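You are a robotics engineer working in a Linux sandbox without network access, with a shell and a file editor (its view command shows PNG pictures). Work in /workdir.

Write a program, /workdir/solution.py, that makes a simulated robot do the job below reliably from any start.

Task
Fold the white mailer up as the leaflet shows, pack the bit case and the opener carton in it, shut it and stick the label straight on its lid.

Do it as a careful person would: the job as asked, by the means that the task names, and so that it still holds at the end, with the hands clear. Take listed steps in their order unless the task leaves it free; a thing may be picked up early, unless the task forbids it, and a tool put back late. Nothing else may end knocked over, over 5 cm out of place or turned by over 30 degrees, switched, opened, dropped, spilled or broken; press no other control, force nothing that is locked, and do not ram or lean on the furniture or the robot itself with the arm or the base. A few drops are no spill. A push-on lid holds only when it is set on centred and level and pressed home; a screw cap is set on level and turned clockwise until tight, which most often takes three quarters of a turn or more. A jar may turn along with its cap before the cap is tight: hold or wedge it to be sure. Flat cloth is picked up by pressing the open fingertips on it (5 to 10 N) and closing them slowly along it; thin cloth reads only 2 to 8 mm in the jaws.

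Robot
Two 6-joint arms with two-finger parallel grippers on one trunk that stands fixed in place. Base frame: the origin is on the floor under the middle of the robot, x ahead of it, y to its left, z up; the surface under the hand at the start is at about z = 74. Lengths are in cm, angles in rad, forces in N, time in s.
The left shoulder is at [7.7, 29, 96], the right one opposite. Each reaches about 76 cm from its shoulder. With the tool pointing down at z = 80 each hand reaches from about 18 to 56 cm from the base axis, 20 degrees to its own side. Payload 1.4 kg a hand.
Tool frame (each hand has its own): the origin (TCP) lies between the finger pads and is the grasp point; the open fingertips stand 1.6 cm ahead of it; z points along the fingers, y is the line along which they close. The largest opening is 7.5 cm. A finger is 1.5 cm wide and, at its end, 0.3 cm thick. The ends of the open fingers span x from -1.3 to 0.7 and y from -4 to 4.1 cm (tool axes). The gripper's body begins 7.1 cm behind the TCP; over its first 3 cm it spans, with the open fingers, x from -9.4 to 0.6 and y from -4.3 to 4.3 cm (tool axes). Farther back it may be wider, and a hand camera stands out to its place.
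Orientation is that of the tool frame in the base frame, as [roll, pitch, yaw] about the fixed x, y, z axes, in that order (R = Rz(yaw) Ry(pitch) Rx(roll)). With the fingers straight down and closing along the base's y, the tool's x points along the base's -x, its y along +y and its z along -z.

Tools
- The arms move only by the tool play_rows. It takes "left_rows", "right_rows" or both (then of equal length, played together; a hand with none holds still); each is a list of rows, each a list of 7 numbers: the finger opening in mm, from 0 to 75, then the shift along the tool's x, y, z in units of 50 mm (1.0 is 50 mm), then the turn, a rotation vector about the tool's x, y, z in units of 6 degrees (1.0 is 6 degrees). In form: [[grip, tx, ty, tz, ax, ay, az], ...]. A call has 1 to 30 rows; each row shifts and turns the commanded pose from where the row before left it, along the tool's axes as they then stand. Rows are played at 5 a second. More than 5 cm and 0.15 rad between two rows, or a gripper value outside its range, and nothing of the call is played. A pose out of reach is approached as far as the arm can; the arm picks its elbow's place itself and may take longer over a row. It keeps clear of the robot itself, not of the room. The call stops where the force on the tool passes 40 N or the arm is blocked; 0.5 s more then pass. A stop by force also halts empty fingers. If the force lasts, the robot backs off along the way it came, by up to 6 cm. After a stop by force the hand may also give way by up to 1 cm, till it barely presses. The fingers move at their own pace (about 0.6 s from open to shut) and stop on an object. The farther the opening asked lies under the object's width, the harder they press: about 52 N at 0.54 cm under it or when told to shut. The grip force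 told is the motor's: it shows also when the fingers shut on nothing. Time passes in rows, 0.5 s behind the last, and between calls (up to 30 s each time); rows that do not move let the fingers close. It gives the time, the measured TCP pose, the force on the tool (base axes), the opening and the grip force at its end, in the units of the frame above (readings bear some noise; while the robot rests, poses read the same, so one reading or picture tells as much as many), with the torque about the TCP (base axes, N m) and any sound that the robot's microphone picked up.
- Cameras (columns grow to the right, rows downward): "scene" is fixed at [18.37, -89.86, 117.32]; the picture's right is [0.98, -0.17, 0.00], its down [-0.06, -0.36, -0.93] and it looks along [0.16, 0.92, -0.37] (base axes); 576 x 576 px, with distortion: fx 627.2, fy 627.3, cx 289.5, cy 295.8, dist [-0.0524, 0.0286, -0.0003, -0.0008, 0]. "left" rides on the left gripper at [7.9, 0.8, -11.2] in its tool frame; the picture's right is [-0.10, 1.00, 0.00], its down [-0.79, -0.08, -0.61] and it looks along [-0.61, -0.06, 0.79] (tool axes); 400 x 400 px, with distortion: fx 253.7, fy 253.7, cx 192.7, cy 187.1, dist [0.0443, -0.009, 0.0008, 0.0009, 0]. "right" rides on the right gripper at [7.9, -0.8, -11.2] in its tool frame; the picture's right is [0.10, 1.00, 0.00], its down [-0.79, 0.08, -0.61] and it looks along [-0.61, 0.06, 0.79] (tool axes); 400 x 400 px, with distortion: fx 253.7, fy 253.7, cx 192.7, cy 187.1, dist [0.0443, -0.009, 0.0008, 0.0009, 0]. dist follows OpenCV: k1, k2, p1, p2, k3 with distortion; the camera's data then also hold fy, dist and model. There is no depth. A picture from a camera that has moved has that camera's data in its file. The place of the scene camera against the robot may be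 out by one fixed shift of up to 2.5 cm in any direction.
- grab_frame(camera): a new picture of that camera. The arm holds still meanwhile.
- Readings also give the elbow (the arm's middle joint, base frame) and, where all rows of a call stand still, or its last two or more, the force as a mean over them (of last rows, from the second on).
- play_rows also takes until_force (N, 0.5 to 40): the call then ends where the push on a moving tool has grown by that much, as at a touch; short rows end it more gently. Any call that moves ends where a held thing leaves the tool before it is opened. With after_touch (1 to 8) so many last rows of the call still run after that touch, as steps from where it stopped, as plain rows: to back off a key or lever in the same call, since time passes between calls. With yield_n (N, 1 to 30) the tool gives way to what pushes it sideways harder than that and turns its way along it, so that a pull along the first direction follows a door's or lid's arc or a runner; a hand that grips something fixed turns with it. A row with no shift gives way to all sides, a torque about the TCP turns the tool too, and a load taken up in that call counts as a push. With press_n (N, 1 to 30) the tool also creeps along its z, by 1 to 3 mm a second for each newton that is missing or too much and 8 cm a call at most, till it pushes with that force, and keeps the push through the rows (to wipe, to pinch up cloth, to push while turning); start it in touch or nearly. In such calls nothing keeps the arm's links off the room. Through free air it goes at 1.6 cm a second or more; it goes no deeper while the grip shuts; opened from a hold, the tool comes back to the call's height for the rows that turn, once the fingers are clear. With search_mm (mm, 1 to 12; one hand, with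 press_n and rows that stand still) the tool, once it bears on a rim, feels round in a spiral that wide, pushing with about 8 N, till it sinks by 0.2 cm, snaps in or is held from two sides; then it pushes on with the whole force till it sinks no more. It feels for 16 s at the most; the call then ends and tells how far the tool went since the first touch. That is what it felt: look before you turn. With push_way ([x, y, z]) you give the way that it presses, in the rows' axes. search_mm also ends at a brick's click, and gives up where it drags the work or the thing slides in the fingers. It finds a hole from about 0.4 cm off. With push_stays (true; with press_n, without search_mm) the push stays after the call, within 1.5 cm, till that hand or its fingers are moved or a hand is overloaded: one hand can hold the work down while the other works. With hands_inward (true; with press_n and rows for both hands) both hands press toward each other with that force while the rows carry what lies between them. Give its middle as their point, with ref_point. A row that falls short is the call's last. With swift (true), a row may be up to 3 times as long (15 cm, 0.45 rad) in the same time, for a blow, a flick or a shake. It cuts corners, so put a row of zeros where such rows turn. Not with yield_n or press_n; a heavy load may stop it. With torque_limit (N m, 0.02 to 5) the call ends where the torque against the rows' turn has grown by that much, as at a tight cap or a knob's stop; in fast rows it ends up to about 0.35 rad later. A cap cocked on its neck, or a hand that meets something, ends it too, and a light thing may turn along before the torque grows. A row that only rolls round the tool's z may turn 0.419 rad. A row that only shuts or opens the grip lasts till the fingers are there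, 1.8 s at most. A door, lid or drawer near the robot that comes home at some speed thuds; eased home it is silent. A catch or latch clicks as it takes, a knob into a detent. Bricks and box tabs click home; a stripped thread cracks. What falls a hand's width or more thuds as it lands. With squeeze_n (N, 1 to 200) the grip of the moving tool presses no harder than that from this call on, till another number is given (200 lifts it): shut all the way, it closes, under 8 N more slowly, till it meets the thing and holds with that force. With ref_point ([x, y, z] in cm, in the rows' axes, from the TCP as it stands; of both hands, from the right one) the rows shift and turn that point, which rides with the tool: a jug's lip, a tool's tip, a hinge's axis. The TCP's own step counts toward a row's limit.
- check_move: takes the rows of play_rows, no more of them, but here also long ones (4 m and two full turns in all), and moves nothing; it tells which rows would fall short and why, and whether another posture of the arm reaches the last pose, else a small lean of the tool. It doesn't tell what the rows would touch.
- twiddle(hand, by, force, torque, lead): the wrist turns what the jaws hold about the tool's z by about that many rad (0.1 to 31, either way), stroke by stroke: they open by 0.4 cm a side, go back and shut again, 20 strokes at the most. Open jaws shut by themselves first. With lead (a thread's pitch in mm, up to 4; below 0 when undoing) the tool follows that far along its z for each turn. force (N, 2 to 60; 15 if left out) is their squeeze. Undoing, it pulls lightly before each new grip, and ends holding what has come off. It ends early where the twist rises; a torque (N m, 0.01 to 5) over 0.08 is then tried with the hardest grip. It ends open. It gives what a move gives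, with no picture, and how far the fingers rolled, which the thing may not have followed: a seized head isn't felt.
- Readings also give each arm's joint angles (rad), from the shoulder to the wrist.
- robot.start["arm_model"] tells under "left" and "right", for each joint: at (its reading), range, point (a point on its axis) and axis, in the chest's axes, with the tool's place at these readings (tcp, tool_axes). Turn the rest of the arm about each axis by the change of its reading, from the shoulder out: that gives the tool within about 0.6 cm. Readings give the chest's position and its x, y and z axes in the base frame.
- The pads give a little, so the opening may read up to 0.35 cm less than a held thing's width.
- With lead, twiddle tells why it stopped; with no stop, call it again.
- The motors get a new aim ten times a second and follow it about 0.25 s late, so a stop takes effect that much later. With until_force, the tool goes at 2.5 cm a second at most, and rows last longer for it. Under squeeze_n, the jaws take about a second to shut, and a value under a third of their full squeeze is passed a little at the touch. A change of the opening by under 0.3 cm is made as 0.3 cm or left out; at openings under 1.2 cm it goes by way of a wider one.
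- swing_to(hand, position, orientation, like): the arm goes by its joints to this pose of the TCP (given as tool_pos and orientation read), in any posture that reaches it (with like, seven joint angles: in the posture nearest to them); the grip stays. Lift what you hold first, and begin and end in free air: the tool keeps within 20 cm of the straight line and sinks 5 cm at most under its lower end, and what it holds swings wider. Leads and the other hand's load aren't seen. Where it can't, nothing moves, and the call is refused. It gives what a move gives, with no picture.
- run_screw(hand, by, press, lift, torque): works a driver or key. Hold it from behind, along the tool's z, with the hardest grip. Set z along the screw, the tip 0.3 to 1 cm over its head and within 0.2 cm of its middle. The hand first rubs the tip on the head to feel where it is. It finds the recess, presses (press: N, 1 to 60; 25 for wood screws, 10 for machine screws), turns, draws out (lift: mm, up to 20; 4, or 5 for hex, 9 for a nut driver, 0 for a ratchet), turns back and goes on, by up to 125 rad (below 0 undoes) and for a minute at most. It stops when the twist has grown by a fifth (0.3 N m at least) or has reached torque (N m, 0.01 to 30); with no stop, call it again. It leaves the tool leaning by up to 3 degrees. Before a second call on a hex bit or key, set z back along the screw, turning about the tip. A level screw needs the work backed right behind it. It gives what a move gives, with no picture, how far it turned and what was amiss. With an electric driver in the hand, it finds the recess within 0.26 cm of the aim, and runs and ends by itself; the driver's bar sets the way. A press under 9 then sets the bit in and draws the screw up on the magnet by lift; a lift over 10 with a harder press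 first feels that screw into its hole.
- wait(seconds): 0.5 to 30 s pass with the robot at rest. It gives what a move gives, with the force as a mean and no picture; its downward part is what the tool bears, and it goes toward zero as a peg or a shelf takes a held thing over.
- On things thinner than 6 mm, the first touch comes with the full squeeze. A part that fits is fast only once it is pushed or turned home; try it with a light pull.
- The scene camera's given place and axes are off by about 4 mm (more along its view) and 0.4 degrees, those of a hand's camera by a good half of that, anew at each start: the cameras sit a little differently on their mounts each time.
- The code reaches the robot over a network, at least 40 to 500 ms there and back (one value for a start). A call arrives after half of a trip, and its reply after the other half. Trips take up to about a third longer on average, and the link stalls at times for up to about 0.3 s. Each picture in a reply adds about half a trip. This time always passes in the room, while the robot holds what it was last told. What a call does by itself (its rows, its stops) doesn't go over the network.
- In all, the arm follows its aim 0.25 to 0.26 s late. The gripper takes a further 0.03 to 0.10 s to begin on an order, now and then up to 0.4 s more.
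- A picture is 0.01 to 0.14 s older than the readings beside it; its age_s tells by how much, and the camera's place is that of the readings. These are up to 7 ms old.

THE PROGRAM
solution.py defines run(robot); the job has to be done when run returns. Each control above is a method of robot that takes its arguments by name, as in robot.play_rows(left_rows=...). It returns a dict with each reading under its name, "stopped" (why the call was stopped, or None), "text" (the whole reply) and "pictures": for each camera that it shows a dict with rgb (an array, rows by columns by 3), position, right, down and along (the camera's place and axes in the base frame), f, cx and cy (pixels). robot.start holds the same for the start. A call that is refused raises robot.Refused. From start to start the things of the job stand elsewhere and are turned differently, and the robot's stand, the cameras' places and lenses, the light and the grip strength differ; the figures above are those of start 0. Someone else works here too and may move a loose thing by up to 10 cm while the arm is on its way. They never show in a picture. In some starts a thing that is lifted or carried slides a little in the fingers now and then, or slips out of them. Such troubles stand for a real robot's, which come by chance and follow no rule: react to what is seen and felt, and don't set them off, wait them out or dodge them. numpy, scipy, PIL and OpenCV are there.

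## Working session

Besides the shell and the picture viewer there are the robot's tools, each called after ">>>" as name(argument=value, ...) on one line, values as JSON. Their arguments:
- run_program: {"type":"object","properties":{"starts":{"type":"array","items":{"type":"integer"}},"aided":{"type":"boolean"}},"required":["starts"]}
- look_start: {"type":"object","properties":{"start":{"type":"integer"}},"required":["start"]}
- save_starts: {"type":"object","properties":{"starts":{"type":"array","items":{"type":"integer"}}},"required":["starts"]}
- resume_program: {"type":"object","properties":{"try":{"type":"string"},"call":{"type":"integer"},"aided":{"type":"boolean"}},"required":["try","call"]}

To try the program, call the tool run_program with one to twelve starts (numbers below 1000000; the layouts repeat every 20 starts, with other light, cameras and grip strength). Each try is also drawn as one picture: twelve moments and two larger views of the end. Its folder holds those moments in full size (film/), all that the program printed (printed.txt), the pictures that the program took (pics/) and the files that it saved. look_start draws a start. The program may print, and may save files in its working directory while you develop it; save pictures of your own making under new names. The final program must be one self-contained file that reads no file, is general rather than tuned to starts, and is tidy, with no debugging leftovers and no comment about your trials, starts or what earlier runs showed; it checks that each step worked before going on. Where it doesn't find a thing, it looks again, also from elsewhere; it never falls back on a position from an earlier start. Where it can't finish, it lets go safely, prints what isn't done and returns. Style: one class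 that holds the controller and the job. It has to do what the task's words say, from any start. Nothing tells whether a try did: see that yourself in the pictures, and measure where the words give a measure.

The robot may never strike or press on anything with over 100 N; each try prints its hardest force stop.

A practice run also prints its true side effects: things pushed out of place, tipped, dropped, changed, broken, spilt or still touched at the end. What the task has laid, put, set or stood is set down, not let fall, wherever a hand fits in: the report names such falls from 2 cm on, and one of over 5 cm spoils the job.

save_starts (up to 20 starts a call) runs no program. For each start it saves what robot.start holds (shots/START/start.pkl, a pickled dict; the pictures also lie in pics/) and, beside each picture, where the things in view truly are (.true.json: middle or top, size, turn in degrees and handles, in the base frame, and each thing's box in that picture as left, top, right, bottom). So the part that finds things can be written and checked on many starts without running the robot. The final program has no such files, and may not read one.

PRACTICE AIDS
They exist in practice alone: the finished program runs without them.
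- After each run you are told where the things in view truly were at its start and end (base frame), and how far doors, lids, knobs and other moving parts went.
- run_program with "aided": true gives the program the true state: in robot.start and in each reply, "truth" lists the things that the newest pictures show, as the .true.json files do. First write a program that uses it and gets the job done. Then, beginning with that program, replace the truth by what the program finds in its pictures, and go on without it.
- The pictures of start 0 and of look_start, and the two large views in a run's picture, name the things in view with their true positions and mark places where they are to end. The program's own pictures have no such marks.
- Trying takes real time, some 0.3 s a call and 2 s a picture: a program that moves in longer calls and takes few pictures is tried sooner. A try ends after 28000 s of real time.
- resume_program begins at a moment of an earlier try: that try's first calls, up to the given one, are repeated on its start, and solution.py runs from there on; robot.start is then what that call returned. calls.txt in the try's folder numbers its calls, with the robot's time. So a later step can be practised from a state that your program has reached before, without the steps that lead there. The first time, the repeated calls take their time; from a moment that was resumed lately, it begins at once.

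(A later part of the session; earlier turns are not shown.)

```bash
cd /workdir && ls src dev && wc -l src/*.py && cat src/1_geometry.py
```

```text
dev:
__pycache__
ana.py
base.py
bm.py
cal1.py
cal2.py
cal3.py
cal4.py
cal5.py
cal6.py
chk.py
dbg.py
dp.py
dry.py
e1.py
e2.py
e3.py
ed.py
edge.py
endg.py
ev.py
ex2.py
exp.py
flat.py
geo.py
hm.py
job.py
kin.py
lay.py
lk.py
nl.py
pipe.py
plan.py
show.py
snaps.py
st.py
t1.py
t2.py
t3.py
tmpl.py
vis.py

src:
1_geometry.py
2_vision.py
3_control.py
4_steps.py
  357 src/1_geometry.py
  390 src/2_vision.py
  347 src/3_control.py
  625 src/4_steps.py
 1719 total
"""Fold a roll-end mailer, pack it, shut it and label it, with two arms.

Lengths are in cm and angles in degrees; joint angles and rotation vectors are in rad.
A frame is (x, y, yaw) on the table top. The box frame lies under the middle of the mailer's floor,
with X towards the lid and Y to the left.
A way is a fingertip pose: (position, tool axes) or (position, tool axes, force to exert).
"""
import itertools

import cv2
import numpy as np
from scipy.ndimage import map_coordinates
from scipy.optimize import least_squares
from scipy.spatial.transform import Rotation

LEFT, RIGHT = HANDS = ('left', 'right')
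SIDE = {LEFT: 1, RIGHT: -1}
OTHER = {LEFT: RIGHT, RIGHT: LEFT}
TABLE = 74.0
ORIGIN = np.zeros(3)
EX, EY, EZ = np.eye(3)


# ---------------------------------------------------------------- rotations and frames

def vec(*values):
    return np.array(values, float)


def sin(angle):
    return np.sin(np.radians(angle))


def cos(angle):
    return np.cos(np.radians(angle))


def rotation(vector):
    return cv2.Rodrigues(np.array(vector, float))[0]


def rotation_vector(matrix):
    return Rotation.from_matrix(matrix).as_rotvec()


def rot_x(angle):
    return rotation(EX * np.radians(angle))


def rot_y(angle):
    return rotation(EY * np.radians(angle))


def rot_z(angle):
    return rotation(EZ * np.radians(angle))


def wrap(angle, period=360):
    return (angle + period / 2) % period - period / 2


def to_base(frame, points):
    return np.asarray(points, float) @ rot_z(frame[2]).T + (frame[0], frame[1], TABLE)


def to_frame(frame, points):
    return (np.asarray(points, float) - (frame[0], frame[1], TABLE)) @ rot_z(frame[2])


def way_to_base(frame, way):
    turn = rot_z(frame[2])
    return to_base(frame, way[0]), turn @ way[1], turn @ (way[2] if len(way) > 2 else ORIGIN)


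def blend(a, b, part):
    """The pose, with its force if it has one, that lies the given part of the way from a to b."""
    axes = a[1] @ rotation(part * rotation_vector(a[1].T @ b[1]))
    return (a[0] + part * (b[0] - a[0]), axes, *(f + part * (g - f) for f, g in zip(a[2:], b[2:])))


def gap(a, b):
    """Distance and turn (rad) between two poses."""
    return np.linalg.norm(b[0] - a[0]), np.linalg.norm(rotation_vector(a[1].T @ b[1]))


# ---------------------------------------------------------------- the arms

DOWN = np.diag([-1.0, 1.0, -1.0])
TIP = vec(0, 0, 1.6)
WRIST_TO_TCP = vec(4.405, 0, 16.63)
JOINT_RANGE = np.array([[-2.583, 3.019], [-1.536, 2.059], [0.035, 3.054],
                        [-1.536, 1.536], [0.035, 3.107], [-2.059, 2.059]])
JOINT_STIFFNESS = vec(200, 300, 250, 30, 15, 15)    # N m / rad
LINK_MASS = vec(1.4, 1.0, 0.45, 0.4, 0.6)           # kg
JOINT_SAG = vec(0, 0.0007, 0.0006, 0.009, 0.014, 0.002)     # rad / N m, unseen by the motors
# The shift by which an arm makes up for the zero errors of its three wrist joints: fixed part, then per rad.
WRIST_TRIM = np.array([[0.5, 23, -4.6, -0.6], [-0.4, 0.6, -13.2, 4], [0.1, -3.4, 1.1, 0.6]])
# Spread of an arm's errors: joint zeros, camera shift and turn, sag per N m, base shift and turn.
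ERROR_SPREAD = np.r_[np.radians([0.5, 0.5, 0.5, 3.5, 2, 2.5]), [0.2] * 3, [0.003] * 3,
                     [0.0005] * 3, [0.004] * 3, [0.35] * 3, [0.006] * 3]


def shoulder(hand):
    return vec(6, 30 * SIDE[hand], 96)


def forward(hand, q):
    """TCP, tool axes, and a point and the direction of each joint's axis."""
    side = SIDE[hand]
    swing = rotation(-side * q[0] * EZ)
    upper = swing @ rotation(q[1] * EY)
    lower = swing @ rotation((q[1] + q[2] - np.pi / 2) * EY)
    link = swing @ rotation((q[1] + q[2] + q[3] - np.pi) * EY)
    wrist = link @ rotation(side * (q[4] - np.pi / 2) * EX)
    axes = wrist @ rotation(side * q[5] * EZ) @ DOWN
    points = np.cumsum([shoulder(hand), 2 * swing[:, 0], 26.4 * upper[:, 2], lower @ (24.5, 0, 6),
                        -7.4 * link[:, 2], ORIGIN], axis=0)
    directions = np.array([-side * EZ, *[swing[:, 1]] * 3, side * link[:, 0], side * wrist[:, 2]])
    return points[5] + axes @ WRIST_TO_TCP, axes, points, directions


def inverse(hand, tcp, axes):
    """Joint angles for a pose, and how far they stay from the nearest limit (negative: out of reach)."""
    side = SIDE[hand]
    wrist = tcp - axes @ WRIST_TO_TCP - shoulder(hand)
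    swing = np.arctan2(wrist[1], wrist[0])
    m = rotation(-swing * EZ) @ axes @ DOWN
    pitch = np.arctan2(m[0, 2], m[2, 2])
    out = np.hypot(wrist[0], wrist[1]) - 2 + 7.4 * np.sin(pitch)
    up = wrist[2] + 7.4 * np.cos(pitch)
    upper, lower = 26.4, np.hypot(24.5, 6)
    stretch = (out ** 2 + up ** 2 - upper ** 2 - lower ** 2) / (2 * upper * lower)
    bend = np.arccos(np.clip(stretch, -1, 1))
    lift = np.arctan2(out, up) - np.arctan2(lower * np.sin(bend), upper + lower * np.cos(bend))
    elbow = bend - np.arctan2(24.5, 6) + np.pi / 2
    q = vec(-side * swing, lift, elbow, pitch - lift - elbow + np.pi,
            np.pi / 2 - side * np.arcsin(np.clip(m[1, 2], -1, 1)), side * np.arctan2(m[1, 0], m[1, 1]))
    slack = min((q - JOINT_RANGE[:, 0]).min(), (JOINT_RANGE[:, 1] - q).min(), bend - 0.25 - max(stretch - 1, 0))
    return q, slack


def trunk_gap(tcp, axes):
    """How far the hand's camera and wrist stay from the robot's own foot."""
    points = tcp + np.array([(7.9, 0, -11.2), (-4.4, 0, -16.6), (-4.4, 0, -21)]) @ axes.T
    return np.maximum(points[:, 0] - 16, points[:, 2] - 86.5).min() - 3


def gravity_torques(hand, q):
    _, axes, points, directions = forward(hand, q)
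    centres = np.vstack([(points[1:4] + points[2:5]) / 2, points[4] + [axes @ (0, 0, 2), axes @ (0.5, 0, 9)]])
    levers = np.cross(centres[None] - points[:, None], -0.0981 * EZ)
    carried = np.arange(1, 6)[None] >= np.arange(6)[:, None]
    return (np.einsum('jlk,jk->jl', levers, directions) * carried) @ LINK_MASS


def true_pose(hand, q, torques, errors):
    """Where the TCP really is at these joint readings."""
    tcp, axes, points, _ = forward(hand, q + errors[:6] + (JOINT_SAG + errors[12:18]) * torques)
    trim = WRIST_TRIM @ np.r_[1, errors[3:6]] * (1, SIDE[hand], 1)
    stretch = (points[3] - points[1]) / 51.7
    tcp = tcp - stretch * 0.027 * trim[0] ** 2 / max(1 - stretch @ stretch, 0.05)    # the trim fails at full reach
    pivot, lean = vec(35, 0, TABLE), rotation(errors[21:24] + (0.0065 * SIDE[hand], -0.017, 0))
    return lean @ (tcp - pivot) + pivot + trim + errors[18:21], lean @ axes


# ---------------------------------------------------------------- the mailer

CARD = 0.26
FLOOR_X, WALL, LID = 5.4, 6.32, 10.43
LID_TOP = WALL + CARD / 2
SIZES = {'bit case': vec(10, 4.8, 1.9), 'opener carton': vec(12.8, 4.2, 1.8), 'label': vec(8, 5.8, 0)}
LABEL_HEIGHT = 7.5


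def mailer_panels():
    """For each panel of the flat blank: its parent, a point and the direction of its crease, its outline."""
    def whole(half):
        return np.array(half + [(x, -y) for x, y in half[::-1]])

    panels = {
        'floor': (None, None, None, whole([(-5.4, 9.33), (5.4, 9.33)])),
        'front': ('floor', vec(-5.4, 0, 0), EY, whole([(-11.6, 9), (-5.4, 9)])),
        'back': ('floor', vec(5.4, 0, 0), -EY, whole([(5.4, 9), (11.72, 9)])),
        'lid': ('back', vec(11.72, 0, 0), -EY, whole([(11.72, 8.15), (22.15, 8.15)])),
        'tuck': ('lid', vec(22.15, 0, 0), -EY,
                 whole([(22.15, 7.75), (25.6, 7.75), (26.7, 7.45), (27.55, 6.6), (27.85, 5.5)]))}
    flaps = {
        'front ear': ('front', [(-11.45, 9), (-11.35, 11.3), (-9.95, 13.75), (-6.1, 13.75), (-5.75, 13.4),
                                (-5.75, 9)]),
        'back ear': ('back', [(5.75, 9), (5.75, 13.4), (6.1, 13.75), (9.95, 13.75), (11.4, 11.4), (11.55, 9)]),
        'wing': ('lid', [(12.05, 8.15), (12.05, 9), (12.35, 9.9), (13.1, 11), (14.4, 12.2), (16.5, 13.5),
                         (19.6, 13.5), (21.55, 8.15)]),
        'outer': ('floor', [(-5.55, 9.33), (-5.55, 15.65), (5.55, 15.65), (5.55, 9.33)]),
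        'top': ('{} outer', [(-5.2, 15.65), (-5.2, 16.32), (5.2, 16.32), (5.2, 15.65)]),
        'inner': ('{} top', [(-5.2, 16.32), (-4.85, 22.25), (4.85, 22.25), (5.2, 16.32)])}
    for hand, side in SIDE.items():
        for name, (parent, outline) in flaps.items():
            panels[f'{hand} {name}'] = (parent.format(hand), vec(0, side * outline[0][1], 0), side * EX,
                                        np.array(outline)[::side] * (1, side))
    return panels


PANELS = mailer_panels()


def panel_poses(folds):
    """For each panel, the turn and shift that take it from the flat blank to the given folds."""
    poses = {'floor': (np.eye(3), ORIGIN)}
    for name, (parent, point, direction, _) in PANELS.items():
        if parent:
            turn, shift = poses[parent]
            fold, crease = rotation(direction * np.radians(folds.get(name, 0))), point + EZ * CARD / 2
            poses[name] = turn @ fold, turn @ (crease - fold @ crease) + shift
    return poses


def placed_height(folds, name):
    """How high the highest corner of a panel stands."""
    turn, shift = panel_poses(folds)[name]
    return (PANELS[name][3] @ turn[2, :2] + shift[2]).max()


# ---------------------------------------------------------------- ways round the mailer

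def tool(yaw=0, pitch=0, roll=0):
    """Fingers down, then rolled towards +y, pitched towards +x and turned about the vertical."""
    return rot_z(yaw) @ rot_y(-pitch) @ rot_x(roll) @ DOWN


def sided(hand, point, yaw=0, pitch=0, roll=0):
    """A way that is given for the left hand, mirrored if it is for the right."""
    side = SIDE[hand]
    return vec(*point) * (1, side, 1), tool(side * yaw, pitch, side * roll)


def shifted(way, x=0, y=0, z=0):
    return (way[0] + vec(x, y, z), *way[1:])


def pushing(way, force):
    return way[0], way[1], -force * EZ


def by_finger(way, finger, grip):
    """The way that puts the inner face of one finger (+1 or -1 along the tool's y) at this way's point."""
    return (way[0] - way[1][:, 1] * finger * grip / 20, *way[1:])


def slope(angle):
    """Direction that rises from +X by this angle; slope(angle + 90) is a panel's inside."""
    return vec(cos(angle), 0, sin(angle))


def lid_crease(back):
    return vec(FLOOR_X, 0, CARD / 2) + WALL * slope(back)


def lid_lift(angle, grip=75):
    """The left hand's lower finger under the lid, which rises in line with the back wall."""
    radius, y, pitch, tilt = (np.interp(angle, [0, 15, 30, 45, 60, 75], values) for values in (
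        [11.6, 11.5, 11.5, 11.8, 12.3, 12.5], [10.3, 9, 8, 7, 6.6, 6.5],
        [112, 105, 92, 78, 60, 45], [-22, -18, -14, -10, -4, 0]))
    point = vec(FLOOR_X, y, CARD / 2) + radius * slope(angle)
    return by_finger((point, rot_y(90 - angle) @ tool(-90, pitch) @ rot_x(tilt)), 1, grip)


def lid_pinch(back, lid, force=0):
    """The left hand's pinch on the lid; both angles are taken from the table."""
    return pushing((lid_crease(back) + 6.2 * slope(lid) + 6.5 * EY, rot_y(90 - lid) @ tool(-90, 45)), force)


def back_push(angle, force=0, off=0.5):
    """The right fingertips on the outside of the back wall."""
    point = vec(FLOOR_X, -2.5, CARD / 2) + 5.2 * slope(angle) - off * slope(angle + 90)
    return point, tool(90, 22, 12), force * vec(-0.25, 0, -0.97)


def front_push(angle, force=0, radius=5.0):
    """The right fingertips on the outside of the front wall."""
    point = vec(-FLOOR_X, -5.5, CARD / 2) + radius * slope(180 - angle) + 0.5 * slope(270 - angle)
    axes = tool(90, np.interp(angle, [25, 110], [25, 32]), np.interp(angle, [25, 80, 150], [-36, -20, -10]))
    return point, axes, force * vec(0.28, 0, -0.96)


def front_pinch(angle, force=0, radius=3.2, pitch=35, y=-4.5):
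    """The right hand's pinch on the front wall."""
    point = vec(-FLOOR_X, y, CARD / 2) + radius * slope(180 - angle)
    return pushing((point, rot_y(angle - 90) @ tool(90, pitch)), force)


def side_pinch(hand, z=3.0, force=0, y=9.0, roll=0):
    """A pinch from above on the hand's own double side wall."""
    return pushing((vec(-1, SIDE[hand] * y, z), rot_x(SIDE[hand] * roll) @ tool(0, 33)), force)


def ear_point(hand, wall, angle, upright):
    """A point just outside the end of an ear of the 'front' or 'back' wall."""
    ear = f'{hand} {wall} ear'
    turn, shift = panel_poses({wall: upright, ear: angle})[ear]
    return turn @ (7.4 if wall == 'back' else -7.4, SIDE[hand] * 12.6, -0.6) + shift


def flap_push(hand, y, z, pitch, roll, grip=0, x=-1.5):
    """The finger nearer to the box under or against the long side flap."""
    return by_finger(sided(hand, (x, y + 0.3, z), 0, pitch, roll), -SIDE[hand], grip)


def astride(hand, inner, outer):
    """The way and the grip that put the fingertips at these (y, z) on both sides of a side wall."""
    span, middle = np.subtract(outer, inner), np.add(inner, outer) / 2
    roll = np.degrees(np.arctan2(span[1], span[0]))
    return side_pinch(hand, middle[1], y=middle[0], roll=roll), 10 * np.hypot(*span)


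def tuck_pinch(back, lid, tuck, radius=2.2, y=-3.5):
    """The right hand's pinch on the tuck flap."""
    point = lid_crease(back) + LID * slope(lid) + radius * slope(lid + tuck) + y * EY
    return point, rot_y(90 - lid - tuck) @ tool(90, 46)


def wing_pinch(hand, back, lid, wing, depth=1.8, aside=0, along=5.3):
    """A pinch on the hand's own lid wing."""
    side = SIDE[hand]
    point = lid_crease(back) + along * slope(lid) + depth * sin(wing) * slope(lid + 90)
    point[1] = side * (8.15 + aside + depth * cos(wing))
    return point, rot_y(-lid) @ rot_x(side * (wing - 90)) @ tool(0, -3)


def wing_clamp(hand, back, lid, y, over, grip=None):
    """The way and the grip with one finger behind the lid and one on its wing, `over` above the lid."""
    side, skew = SIDE[hand], np.interp(lid, [80, 115], [12, 0])
    if grip is None:
        grip = 10 * ((8.15 - y) * sin(skew) + (over + 0.2) * cos(skew))
    finger = lid_crease(back) + 4.8 * slope(lid) + over * slope(lid + 90) + side * y * EY
    across = cos(skew) * slope(lid + 90) - side * sin(skew) * EY
    return (finger - grip / 20 * across, rot_y(90 - lid) @ rot_z(side * skew) @ tool(-90 * side, 73)), grip


def lid_push(back, lid, force=0, off=0.6):
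    """The left fingertips on the outside of the lid."""
    point = lid_crease(back) + 8 * slope(lid) - off * slope(lid + 90) + 1.2 * EY
    return pushing((point, tool(-90, 45)), force)


def tuck_push(back, lid, tuck, radius=3.8):
    """The right fingertips on the outside of the tuck flap."""
    angle = lid + tuck
    off = np.interp(angle, [180, 250], [0.6, 0.45])
    point = lid_crease(back) + LID * slope(lid) + radius * slope(angle) - off * slope(angle + 90) - 1.2 * EY
    return point, rot_y(-np.interp(angle, [190, 240], [0, 15])) @ tool(90, 45)


def label_axes(droop, skew):
    """Fingers along +X, closing up and down, then turned by skew and pointed down by droop."""
    return rot_y(droop) @ rot_z(skew) @ np.array([EY, EZ, EX]).T
```

```bash
cd /workdir && cat src/3_control.py
```

```text
# ---------------------------------------------------------------- the job

# Left-hand poses (point, yaw, pitch, roll) from which the flat blank is seen; the right hand mirrors them.
WIDE_STATIONS = [((11, 12, 13), 10, 10, 0), ((-4, 20, 16), 5, 0, -55), ((-4, 15, 17), -40, 40, 5),
                 ((4, 24, 15), -50, 55, 0), ((12, 16, 13), -105, 0, 10)]
CLOSE_STATIONS = [((0, 12, 7), -100, 25, -20), ((14, 17, 10), -105, -10, 0), ((12, 9, 10), -110, 40, 5),
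                  ((-8, 21, 20), -60, 40, 20), ((7, 10, 6), -30, 50, 15), ((6, 15, 9), 20, 65, -5),
                  ((7, 7, 10), 25, 45, -60), ((-10, 7, 11), 5, -10, -45)]
LOOKOUT = ((-1, 21, 15), -70, 25, 0)
OTHER_LOOKOUTS = ((-3, 20, 21), -55, 5, 0), ((2, 27, 19), -70, 20, 0)
PARKED = ((-3, 36, 18), -60, 30, 0)

# Where the mailer stands for the front and back walls and the left side, for the right side, and afterwards.
FIRST_PLACE, SECOND_PLACE, TUCK_PLACE, LAST_PLACE = vec(39, 3, 8), vec(38, 16.5, 0), vec(37, 3, 0), vec(39, 9, 7)

# Grip force for what is packed, in the order of packing, and how far onto the label the fingers reach.
ITEMS = {'bit case': 20, 'opener carton': 10}
LABEL_GRIP = 1.5

LID_DOUBTS = {'lid': range(10, 95, 12), 'tuck': (45, 60, 88)}


def side_doubts(hand):
    return {f'{hand} outer': (0, 20, 40, 60, 90), f'{hand} top': (0, 40, 81), f'{hand} inner': (0, 45, 98)}


class MailerJob:
    def __init__(self, robot):
        self.robot = robot
        self.reading = robot.start
        self.errors = {LEFT: np.zeros(24), RIGHT: np.zeros(24), 'scene': np.zeros(6)}
        self.sightings, self.blank_frames = [], []
        self.wood_hues = {camera: [] for camera in self.errors}
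        self.box = ORIGIN.copy()
        self.folds = dict.fromkeys(PANELS, 0.0)
        self.items = {}
        self.carried = None
        self.clicks = 0
        self.grips = {hand: 10 * self.opening(hand) for hand in HANDS}
        self.commanded, self.aims = {}, {}
        for hand in HANDS:
            self.rest(hand)

    # ------------------------------------------------------------ controller

    @staticmethod
    def expect(condition, complaint):
        if not condition:
            raise RuntimeError(complaint)

    def opening(self, hand):
        return self.reading[f'{hand}_opening']

    def read_pose(self, hand):
        return (vec(*self.reading[f'{hand}_tool_pos']),
                Rotation.from_euler('xyz', self.reading[f'{hand}_orientation']).as_matrix())

    def corrected(self, hand, tcp, axes):
        q = inverse(hand, tcp, axes)[0]
        return true_pose(hand, q, gravity_torques(hand, q), self.errors[hand])

    def tip(self, hand, frame=None):
        """The way at which the hand is, in the given frame or the box frame."""
        frame = self.box if frame is None else frame
        tcp, axes = self.corrected(hand, *self.read_pose(hand))
        return to_frame(frame, tcp + axes @ TIP), rot_z(-frame[2]) @ axes

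    def aim(self, hand, frame=None):
        """The way to which the hand was last sent, without its force."""
        frame = self.box if frame is None else frame
        return to_frame(frame, self.aims[hand][0]), rot_z(-frame[2]) @ self.aims[hand][1]

    def rest(self, hand):
        """Take the place where the hand is as the start of its next move."""
        self.commanded[hand] = self.read_pose(hand)
        self.aims[hand] = way_to_base(ORIGIN, self.tip(hand, ORIGIN))

    def command_for(self, hand, tip, axes, force):
        """The pose to ask for so that the soft, misreading arm stands at the tip pose and exerts the force."""
        goal = tip - axes @ TIP
        tcp, turn = goal, axes
        for _ in range(3):
            got = self.corrected(hand, tcp, turn)
            tcp, turn = tcp + goal - got[0], axes @ got[1].T @ turn
        if not force.any():
            return tcp, turn
        q = inverse(hand, tcp, turn)[0]
        _, _, points, directions = forward(hand, q)
        torques = np.cross(directions, tcp + turn @ TIP - points) @ force / 100
        return forward(hand, q + torques / JOINT_STIFFNESS)[:2]

    def slack(self, hand, ways, frame):
        """How far (rad) the joints stay from their limits at these ways; less if the hand nears the trunk."""
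        poses = [self.command_for(hand, *way_to_base(frame, way)) for way in ways]
        return min(min(inverse(hand, *pose)[1], trunk_gap(*pose) / 12) for pose in poses)

    def rows_to(self, poses):
        """Rows for each hand that lead from its commanded pose to the given one."""
        gaps = np.array([gap(self.commanded[hand], pose) for hand, pose in poses.items()])
        count = int((gaps / (4.9, 0.147)).max()) + 1
        rows = {hand: [] for hand in poses}
        for hand, pose in poses.items():
            first = last = self.commanded[hand]
            for i in range(count):
                now = blend(first, pose, (i + 1) / count)
                shift, turn = (now[0] - last[0]) @ last[1], rotation_vector(last[1].T @ now[1])
                rows[hand].append(np.r_[self.grips[hand], shift / 5, np.degrees(turn) / 6].tolist())
                last = now
            self.commanded[hand] = pose
        return rows

    def play(self, path, **options):
        """Play a list of {hand: pose}. Returns why it stopped early, or None."""
        parts = [self.rows_to(poses) for poses in path]
        rows = {hand: [row for part in parts for row in part[hand]] for hand in path[0]}
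        for first in range(0, max(map(len, rows.values())), 30):
            self.reading = self.robot.play_rows(
                **{f'{hand}_rows': rows[hand][first:first + 30] for hand in rows}, **options)
            self.clicks += str(self.reading.get('heard')).count('click')
            stop = self.reading['stopped'] or ('out of reach' if 'out of reach' in self.reading['text'] else None)
            if stop:
                for hand in rows:
                    self.rest(hand)
                return str(stop)
        return None

    def move(self, routes, grip=None, step=2.5, free=False, frame=None, loaded=False, **options):
        """Take the hands through their ways together; a shorter route waits at its end.

        After a move through free air, part of the lag that is left is made up in the next move.
        A loaded move ends where the held thing leaves the hand.
        """
        frame = self.box if frame is None else frame
        path = []
        for leg in range(max(map(len, routes.values()))):
            goals = {hand: way_to_base(frame, ways[min(leg, len(ways) - 1)]) for hand, ways in routes.items()}
            count = 1
            for hand, goal in goals.items():
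                distance, turn = gap(self.aims[hand], goal)
                load = np.linalg.norm(goal[2] - self.aims[hand][2])
                count = max(count, *np.ceil([distance / step, (turn + 0.012 * load) / 0.12, load / 5]).astype(int))
            path += [{hand: self.command_for(hand, *blend(self.aims[hand], goal, (i + 1) / count))
                      for hand, goal in goals.items()} for i in range(count)]
            self.aims.update(goals)
        if grip is not None:
            self.grips.update(dict.fromkeys(routes, float(np.clip(grip, 0, 75))))
        stop = self.play(path, **options)
        if stop and 'held thing' in stop:
            if loaded:
                self.wait(0.5)
            else:
                self.move({hand: ways[-1:] for hand, ways in routes.items()}, grip, step, free, frame, **options)
            return
        self.expect(not stop or (free and stop == 'out of reach'), f'a move was stopped ({stop})')
        if free:
            for hand in routes:
                self.commanded[hand] = blend(self.commanded[hand], self.read_pose(hand), 0.6)

    def go(self, hand, *ways, **options):
        self.move({hand: ways}, **options)

    def both(self, route, **options):
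        self.move({hand: route(hand) for hand in HANDS}, **options)

    def swing(self, hand, way, frame=None):
        """Ways from the hand's aim to the given way that are straight in joint space and do not dip."""
        frame = self.box if frame is None else frame
        ends = self.aims[hand], way_to_base(frame, way)
        q = [inverse(hand, end[0] - end[1] @ TIP, end[1])[0] for end in ends]
        ways = []
        for part in (0.25, 0.5, 0.75):
            tcp, axes = forward(hand, q[0] + part * (q[1] - q[0]))[:2]
            tip = tcp + axes @ TIP
            tip[2] = max(tip[2], min(ends[0][0][2], ends[1][0][2]))
            ways.append((to_frame(frame, tip), rot_z(-frame[2]) @ axes))
        return ways + [way]

    def fly(self, hand, *ways, frame=None, **options):
        """A free move to the first way by the joints, and on through the others."""
        self.go(hand, *self.swing(hand, ways[0], frame), *ways[1:], frame=frame, **{'step': 4, 'free': True, **options})

    def set_grip(self, grip, *hands, **options):
        self.grips.update(dict.fromkeys(hands, float(np.clip(grip, 0, 75))))
        self.play([{hand: self.commanded[hand] for hand in hands}], **options)

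    def holds(self, hand, least=0.12, most=0.45):
        return self.grips[hand] == 0 and least <= self.opening(hand) <= most

    def pinch(self, hand, what, least=0.12, most=0.45, **options):
        self.set_grip(0, hand, **options)
        self.expect(self.holds(hand, least, most), f'the {hand} hand missed {what}')

    def press(self, hand, ways, force, **options):
        """Come down on the last of the ways, feel the height there and bear on it."""
        *approach, way = ways
        self.go(hand, *approach, shifted(way, z=1.5), free=True, **options)
        self.go(hand, shifted(way, z=-0.4), step=0.7)
        felt = shifted(way, z=self.tip(hand)[0][2] - way[0][2])
        self.go(hand, pushing(felt, force))
        missing = force - self.reading[f'{hand}_contact_force'][2]
        if missing > 6:
            self.go(hand, pushing(felt, force + min(missing, 12) - 3))

    def back_out(self, hand):
        """Open a pinch, draw the fingers back along themselves and raise them over the walls."""
        point, axes = self.tip(hand)
        self.go(hand, (point, axes))
        if self.holds(hand, 0.1, 7):
            self.set_grip(10 * self.opening(hand) + 25, hand, squeeze_n=200)
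        if point[2] < 15 or abs(point[1]) < 15:
            point = point - 7 * axes[:, 2]
            self.go(hand, (point, axes), (np.maximum(point, (-np.inf, -np.inf, 15)), axes), free=True)

    def wait(self, seconds):
        self.reading = self.robot.wait(seconds=seconds)

    # ------------------------------------------------------------ seeing

    def develop(self, camera, picture):
        """The shot for a picture taken at the present readings."""
        left, _, right = np.linalg.svd(np.c_[picture['right'], picture['down'], picture['along']])
        mount = {'camera': camera, 'eye': vec(*picture['position']), 'axes': left @ right}
        if camera in HANDS:
            tcp, axes = self.read_pose(camera)
            q = inverse(camera, tcp, axes)[0]
            mount.update(eye=(mount['eye'] - tcp) @ axes, axes=axes.T @ mount['axes'],
                         joints=q, torques=gravity_torques(camera, q))
        shot = {'fy': picture['f'], 'dist': np.zeros(5), **picture, 'mount': mount}
        shot['eye'], shot['axes'] = camera_pose(mount, self.errors[camera])
        hue, shot['green'], shot['light'] = shades(picture['rgb'])
        hues, wood = self.wood_hues[camera], wood_hue(shot, hue)
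        if wood is not None and len(hues) < 9:
            hues.append(wood)
        shot['hue'] = hue - (np.median(hues) if hues else -0.4)
        table = (np.abs(shot['hue']) < 0.12) & (shot['light'] > np.log(35))
        for shade, usual in (('green', -0.2), ('light', np.log(110))):
            shot[shade] -= np.median(shot[shade][table]) if table.sum() > 500 else usual
        return shot

    def shoot(self, camera):
        return self.develop(camera, self.robot.grab_frame(camera=camera)['pictures'][camera])

    def withdraw(self, *hands, to=LOOKOUT):
        """Open the hands and take them to where their cameras overlook the mailer."""
        self.move({hand: self.swing(hand, sided(hand, *to)) for hand in hands}, grip=75, step=4, free=True)

    def shoot_past_fingers(self, camera):
        """A shot in which the camera's own fingers are blacked out."""
        shot = self.shoot(camera)
        if camera in HANDS:
            tips = TIP + np.outer((-0.5, 0.5), self.opening(camera) * EY)
            first, last = np.sort(project({**shot, **shot['mount']}, tips)[:, 0]).astype(int)
            shot['light'][262:] = shot['light'][140:, :first + 8] = shot['light'][140:, last - 8:] = -5
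        return shot

    def look(self, doubts=None):
        """Bring the box frame and the folds up to date; if the view is poor, the idle hands look from elsewhere."""
        idle = [hand for hand in HANDS if self.grips[hand] == 75]
        for station in (None, *OTHER_LOOKOUTS):
            if station and idle:
                self.withdraw(*idle, to=station)
            prior = dict(self.folds, x=self.box[0], y=self.box[1], yaw=self.box[2])
            state = fit_mailer([self.shoot_past_fingers(camera) for camera in self.errors], prior, doubts or {})
            if state:
                self.box, self.folds = frame_of(state), {name: state[name] for name in PANELS}
                return
        self.expect(False, 'the mailer is not seen clearly')

    def look_flat(self):
        """Find the flat blank again near where it was."""
        self.withdraw(*HANDS)
        shots = [self.shoot(camera) for camera in self.errors]
        frame, area = match_blank(shots, self.box, 16, 24)
        if area > 800:
            self.box = frame
        else:
            self.find_blank()
            shots = [self.shoot(camera) for camera in self.errors]
        state = flat_state(self.box)
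        self.box = frame_of(fit_edges(shots, state, state, {'x': 2, 'y': 2, 'yaw': 4}, (0.15, 0.005), (8, 5, 3, 2))[0])

    def find_blank(self):
        """Search the whole table for the flat blank, if need be from several places."""
        for stand in (None, ((26, 22, 22), -25, 5, 0), ((30, 34, 18), -60, 20, 0), ((34, 12, 24), 0, -5, 0)):
            if stand:
                self.both(lambda hand: self.swing(hand, sided(hand, *stand), ORIGIN),
                          grip=75, step=4, free=True, frame=ORIGIN)
            shots = [self.shoot(camera) for camera in self.errors]
            frame, area = match_blank(shots, vec(35, -5, 0), 28, 60)
            if area > 800:
                self.box = frame
                return
        self.expect(False, 'the flat mailer was not found')

    def survey(self, stations):
        """Look at the flat blank from the stations and calibrate arms and cameras on it."""
        index = len(self.blank_frames)
        frame = vec(np.clip(self.box[0], 30, 36), np.clip(self.box[1], -8, 8), 0)
        shots = []
        for number, station in enumerate(stations):
            self.both(lambda hand: self.swing(hand, sided(hand, *station), frame),
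                      grip=75, step=4, free=True, frame=frame)
            shots += [self.shoot(camera) for camera in (self.errors if number == 1 else HANDS)]
        errors, frames = self.errors, self.blank_frames + [self.box]
        for _ in range(2):
            sightings = []
            for shot in shots:
                shot['eye'], shot['axes'] = camera_pose(shot['mount'], errors[shot['mount']['camera']])
                seen = locate_camera(shot, frames[-1])
                if seen:
                    sightings.append((shot['mount'], index, seen))
            errors, frames, misfits = calibrate(self.sightings + sightings, errors, frames)
        for hand in HANDS:
            good = sum(mount['camera'] == hand and misfit < 7
                       for (mount, *_), misfit in zip(sightings, misfits[len(self.sightings):]))
            self.expect(good >= 0.7 * len(stations), 'the pictures of the flat mailer do not agree')
        self.sightings += sightings
        self.errors, self.blank_frames, self.box = errors, list(frames), frames[-1].copy()
        for hand in HANDS:
            self.aims[hand] = way_to_base(ORIGIN, self.tip(hand, ORIGIN))

    def overlook(self, hand, point, distance):
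        """The way, in the base frame, from which the hand's camera best looks down on the point."""
        def way(yaw, pitch):
            axes = tool(yaw, pitch)
            return point - axes @ (3.5 - 0.3 * distance, 0, distance), axes

        def merit(choice):
            return min(self.slack(hand, [way(*choice)], ORIGIN), 0.25) - abs(choice[1] + 15) / 400 - abs(choice[0]) / 3000

        return way(*max(itertools.product(range(-60, 61, 20), range(-15, 46, 10)), key=merit))

    def find(self, hand, name, near=None):
        """Look for a thing on the hand's side of the table, and again from close above till it is seen whole."""
        height = LABEL_HEIGHT if name == 'label' else 0
        places = [vec(x, SIDE[hand] * y, height) for x, y in ((42, 34), (34, 24), (52, 26), (48, 44), (32, 42))]
        for place in ([] if near is None else [vec(*near[:2], height)]) + places:
            distance = 12 if near is not None and (place[:2] == near[:2]).all() else 22 - height
            for _ in range(4):
                self.fly(hand, self.overlook(hand, place, distance), grip=75, frame=ORIGIN)
                seen = spot(self.shoot(hand), name)
                if not seen or seen[1] > 9 or SIDE[hand] * seen[0][1] < 0:
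                    break
                if seen[1] < 1 and np.linalg.norm(seen[0][:2] - place[:2]) < 4 and distance == 12:
                    return seen[0]
                place, distance = vec(*seen[0][:2], height), 12
        self.expect(False, f'the {name} was not found')
```

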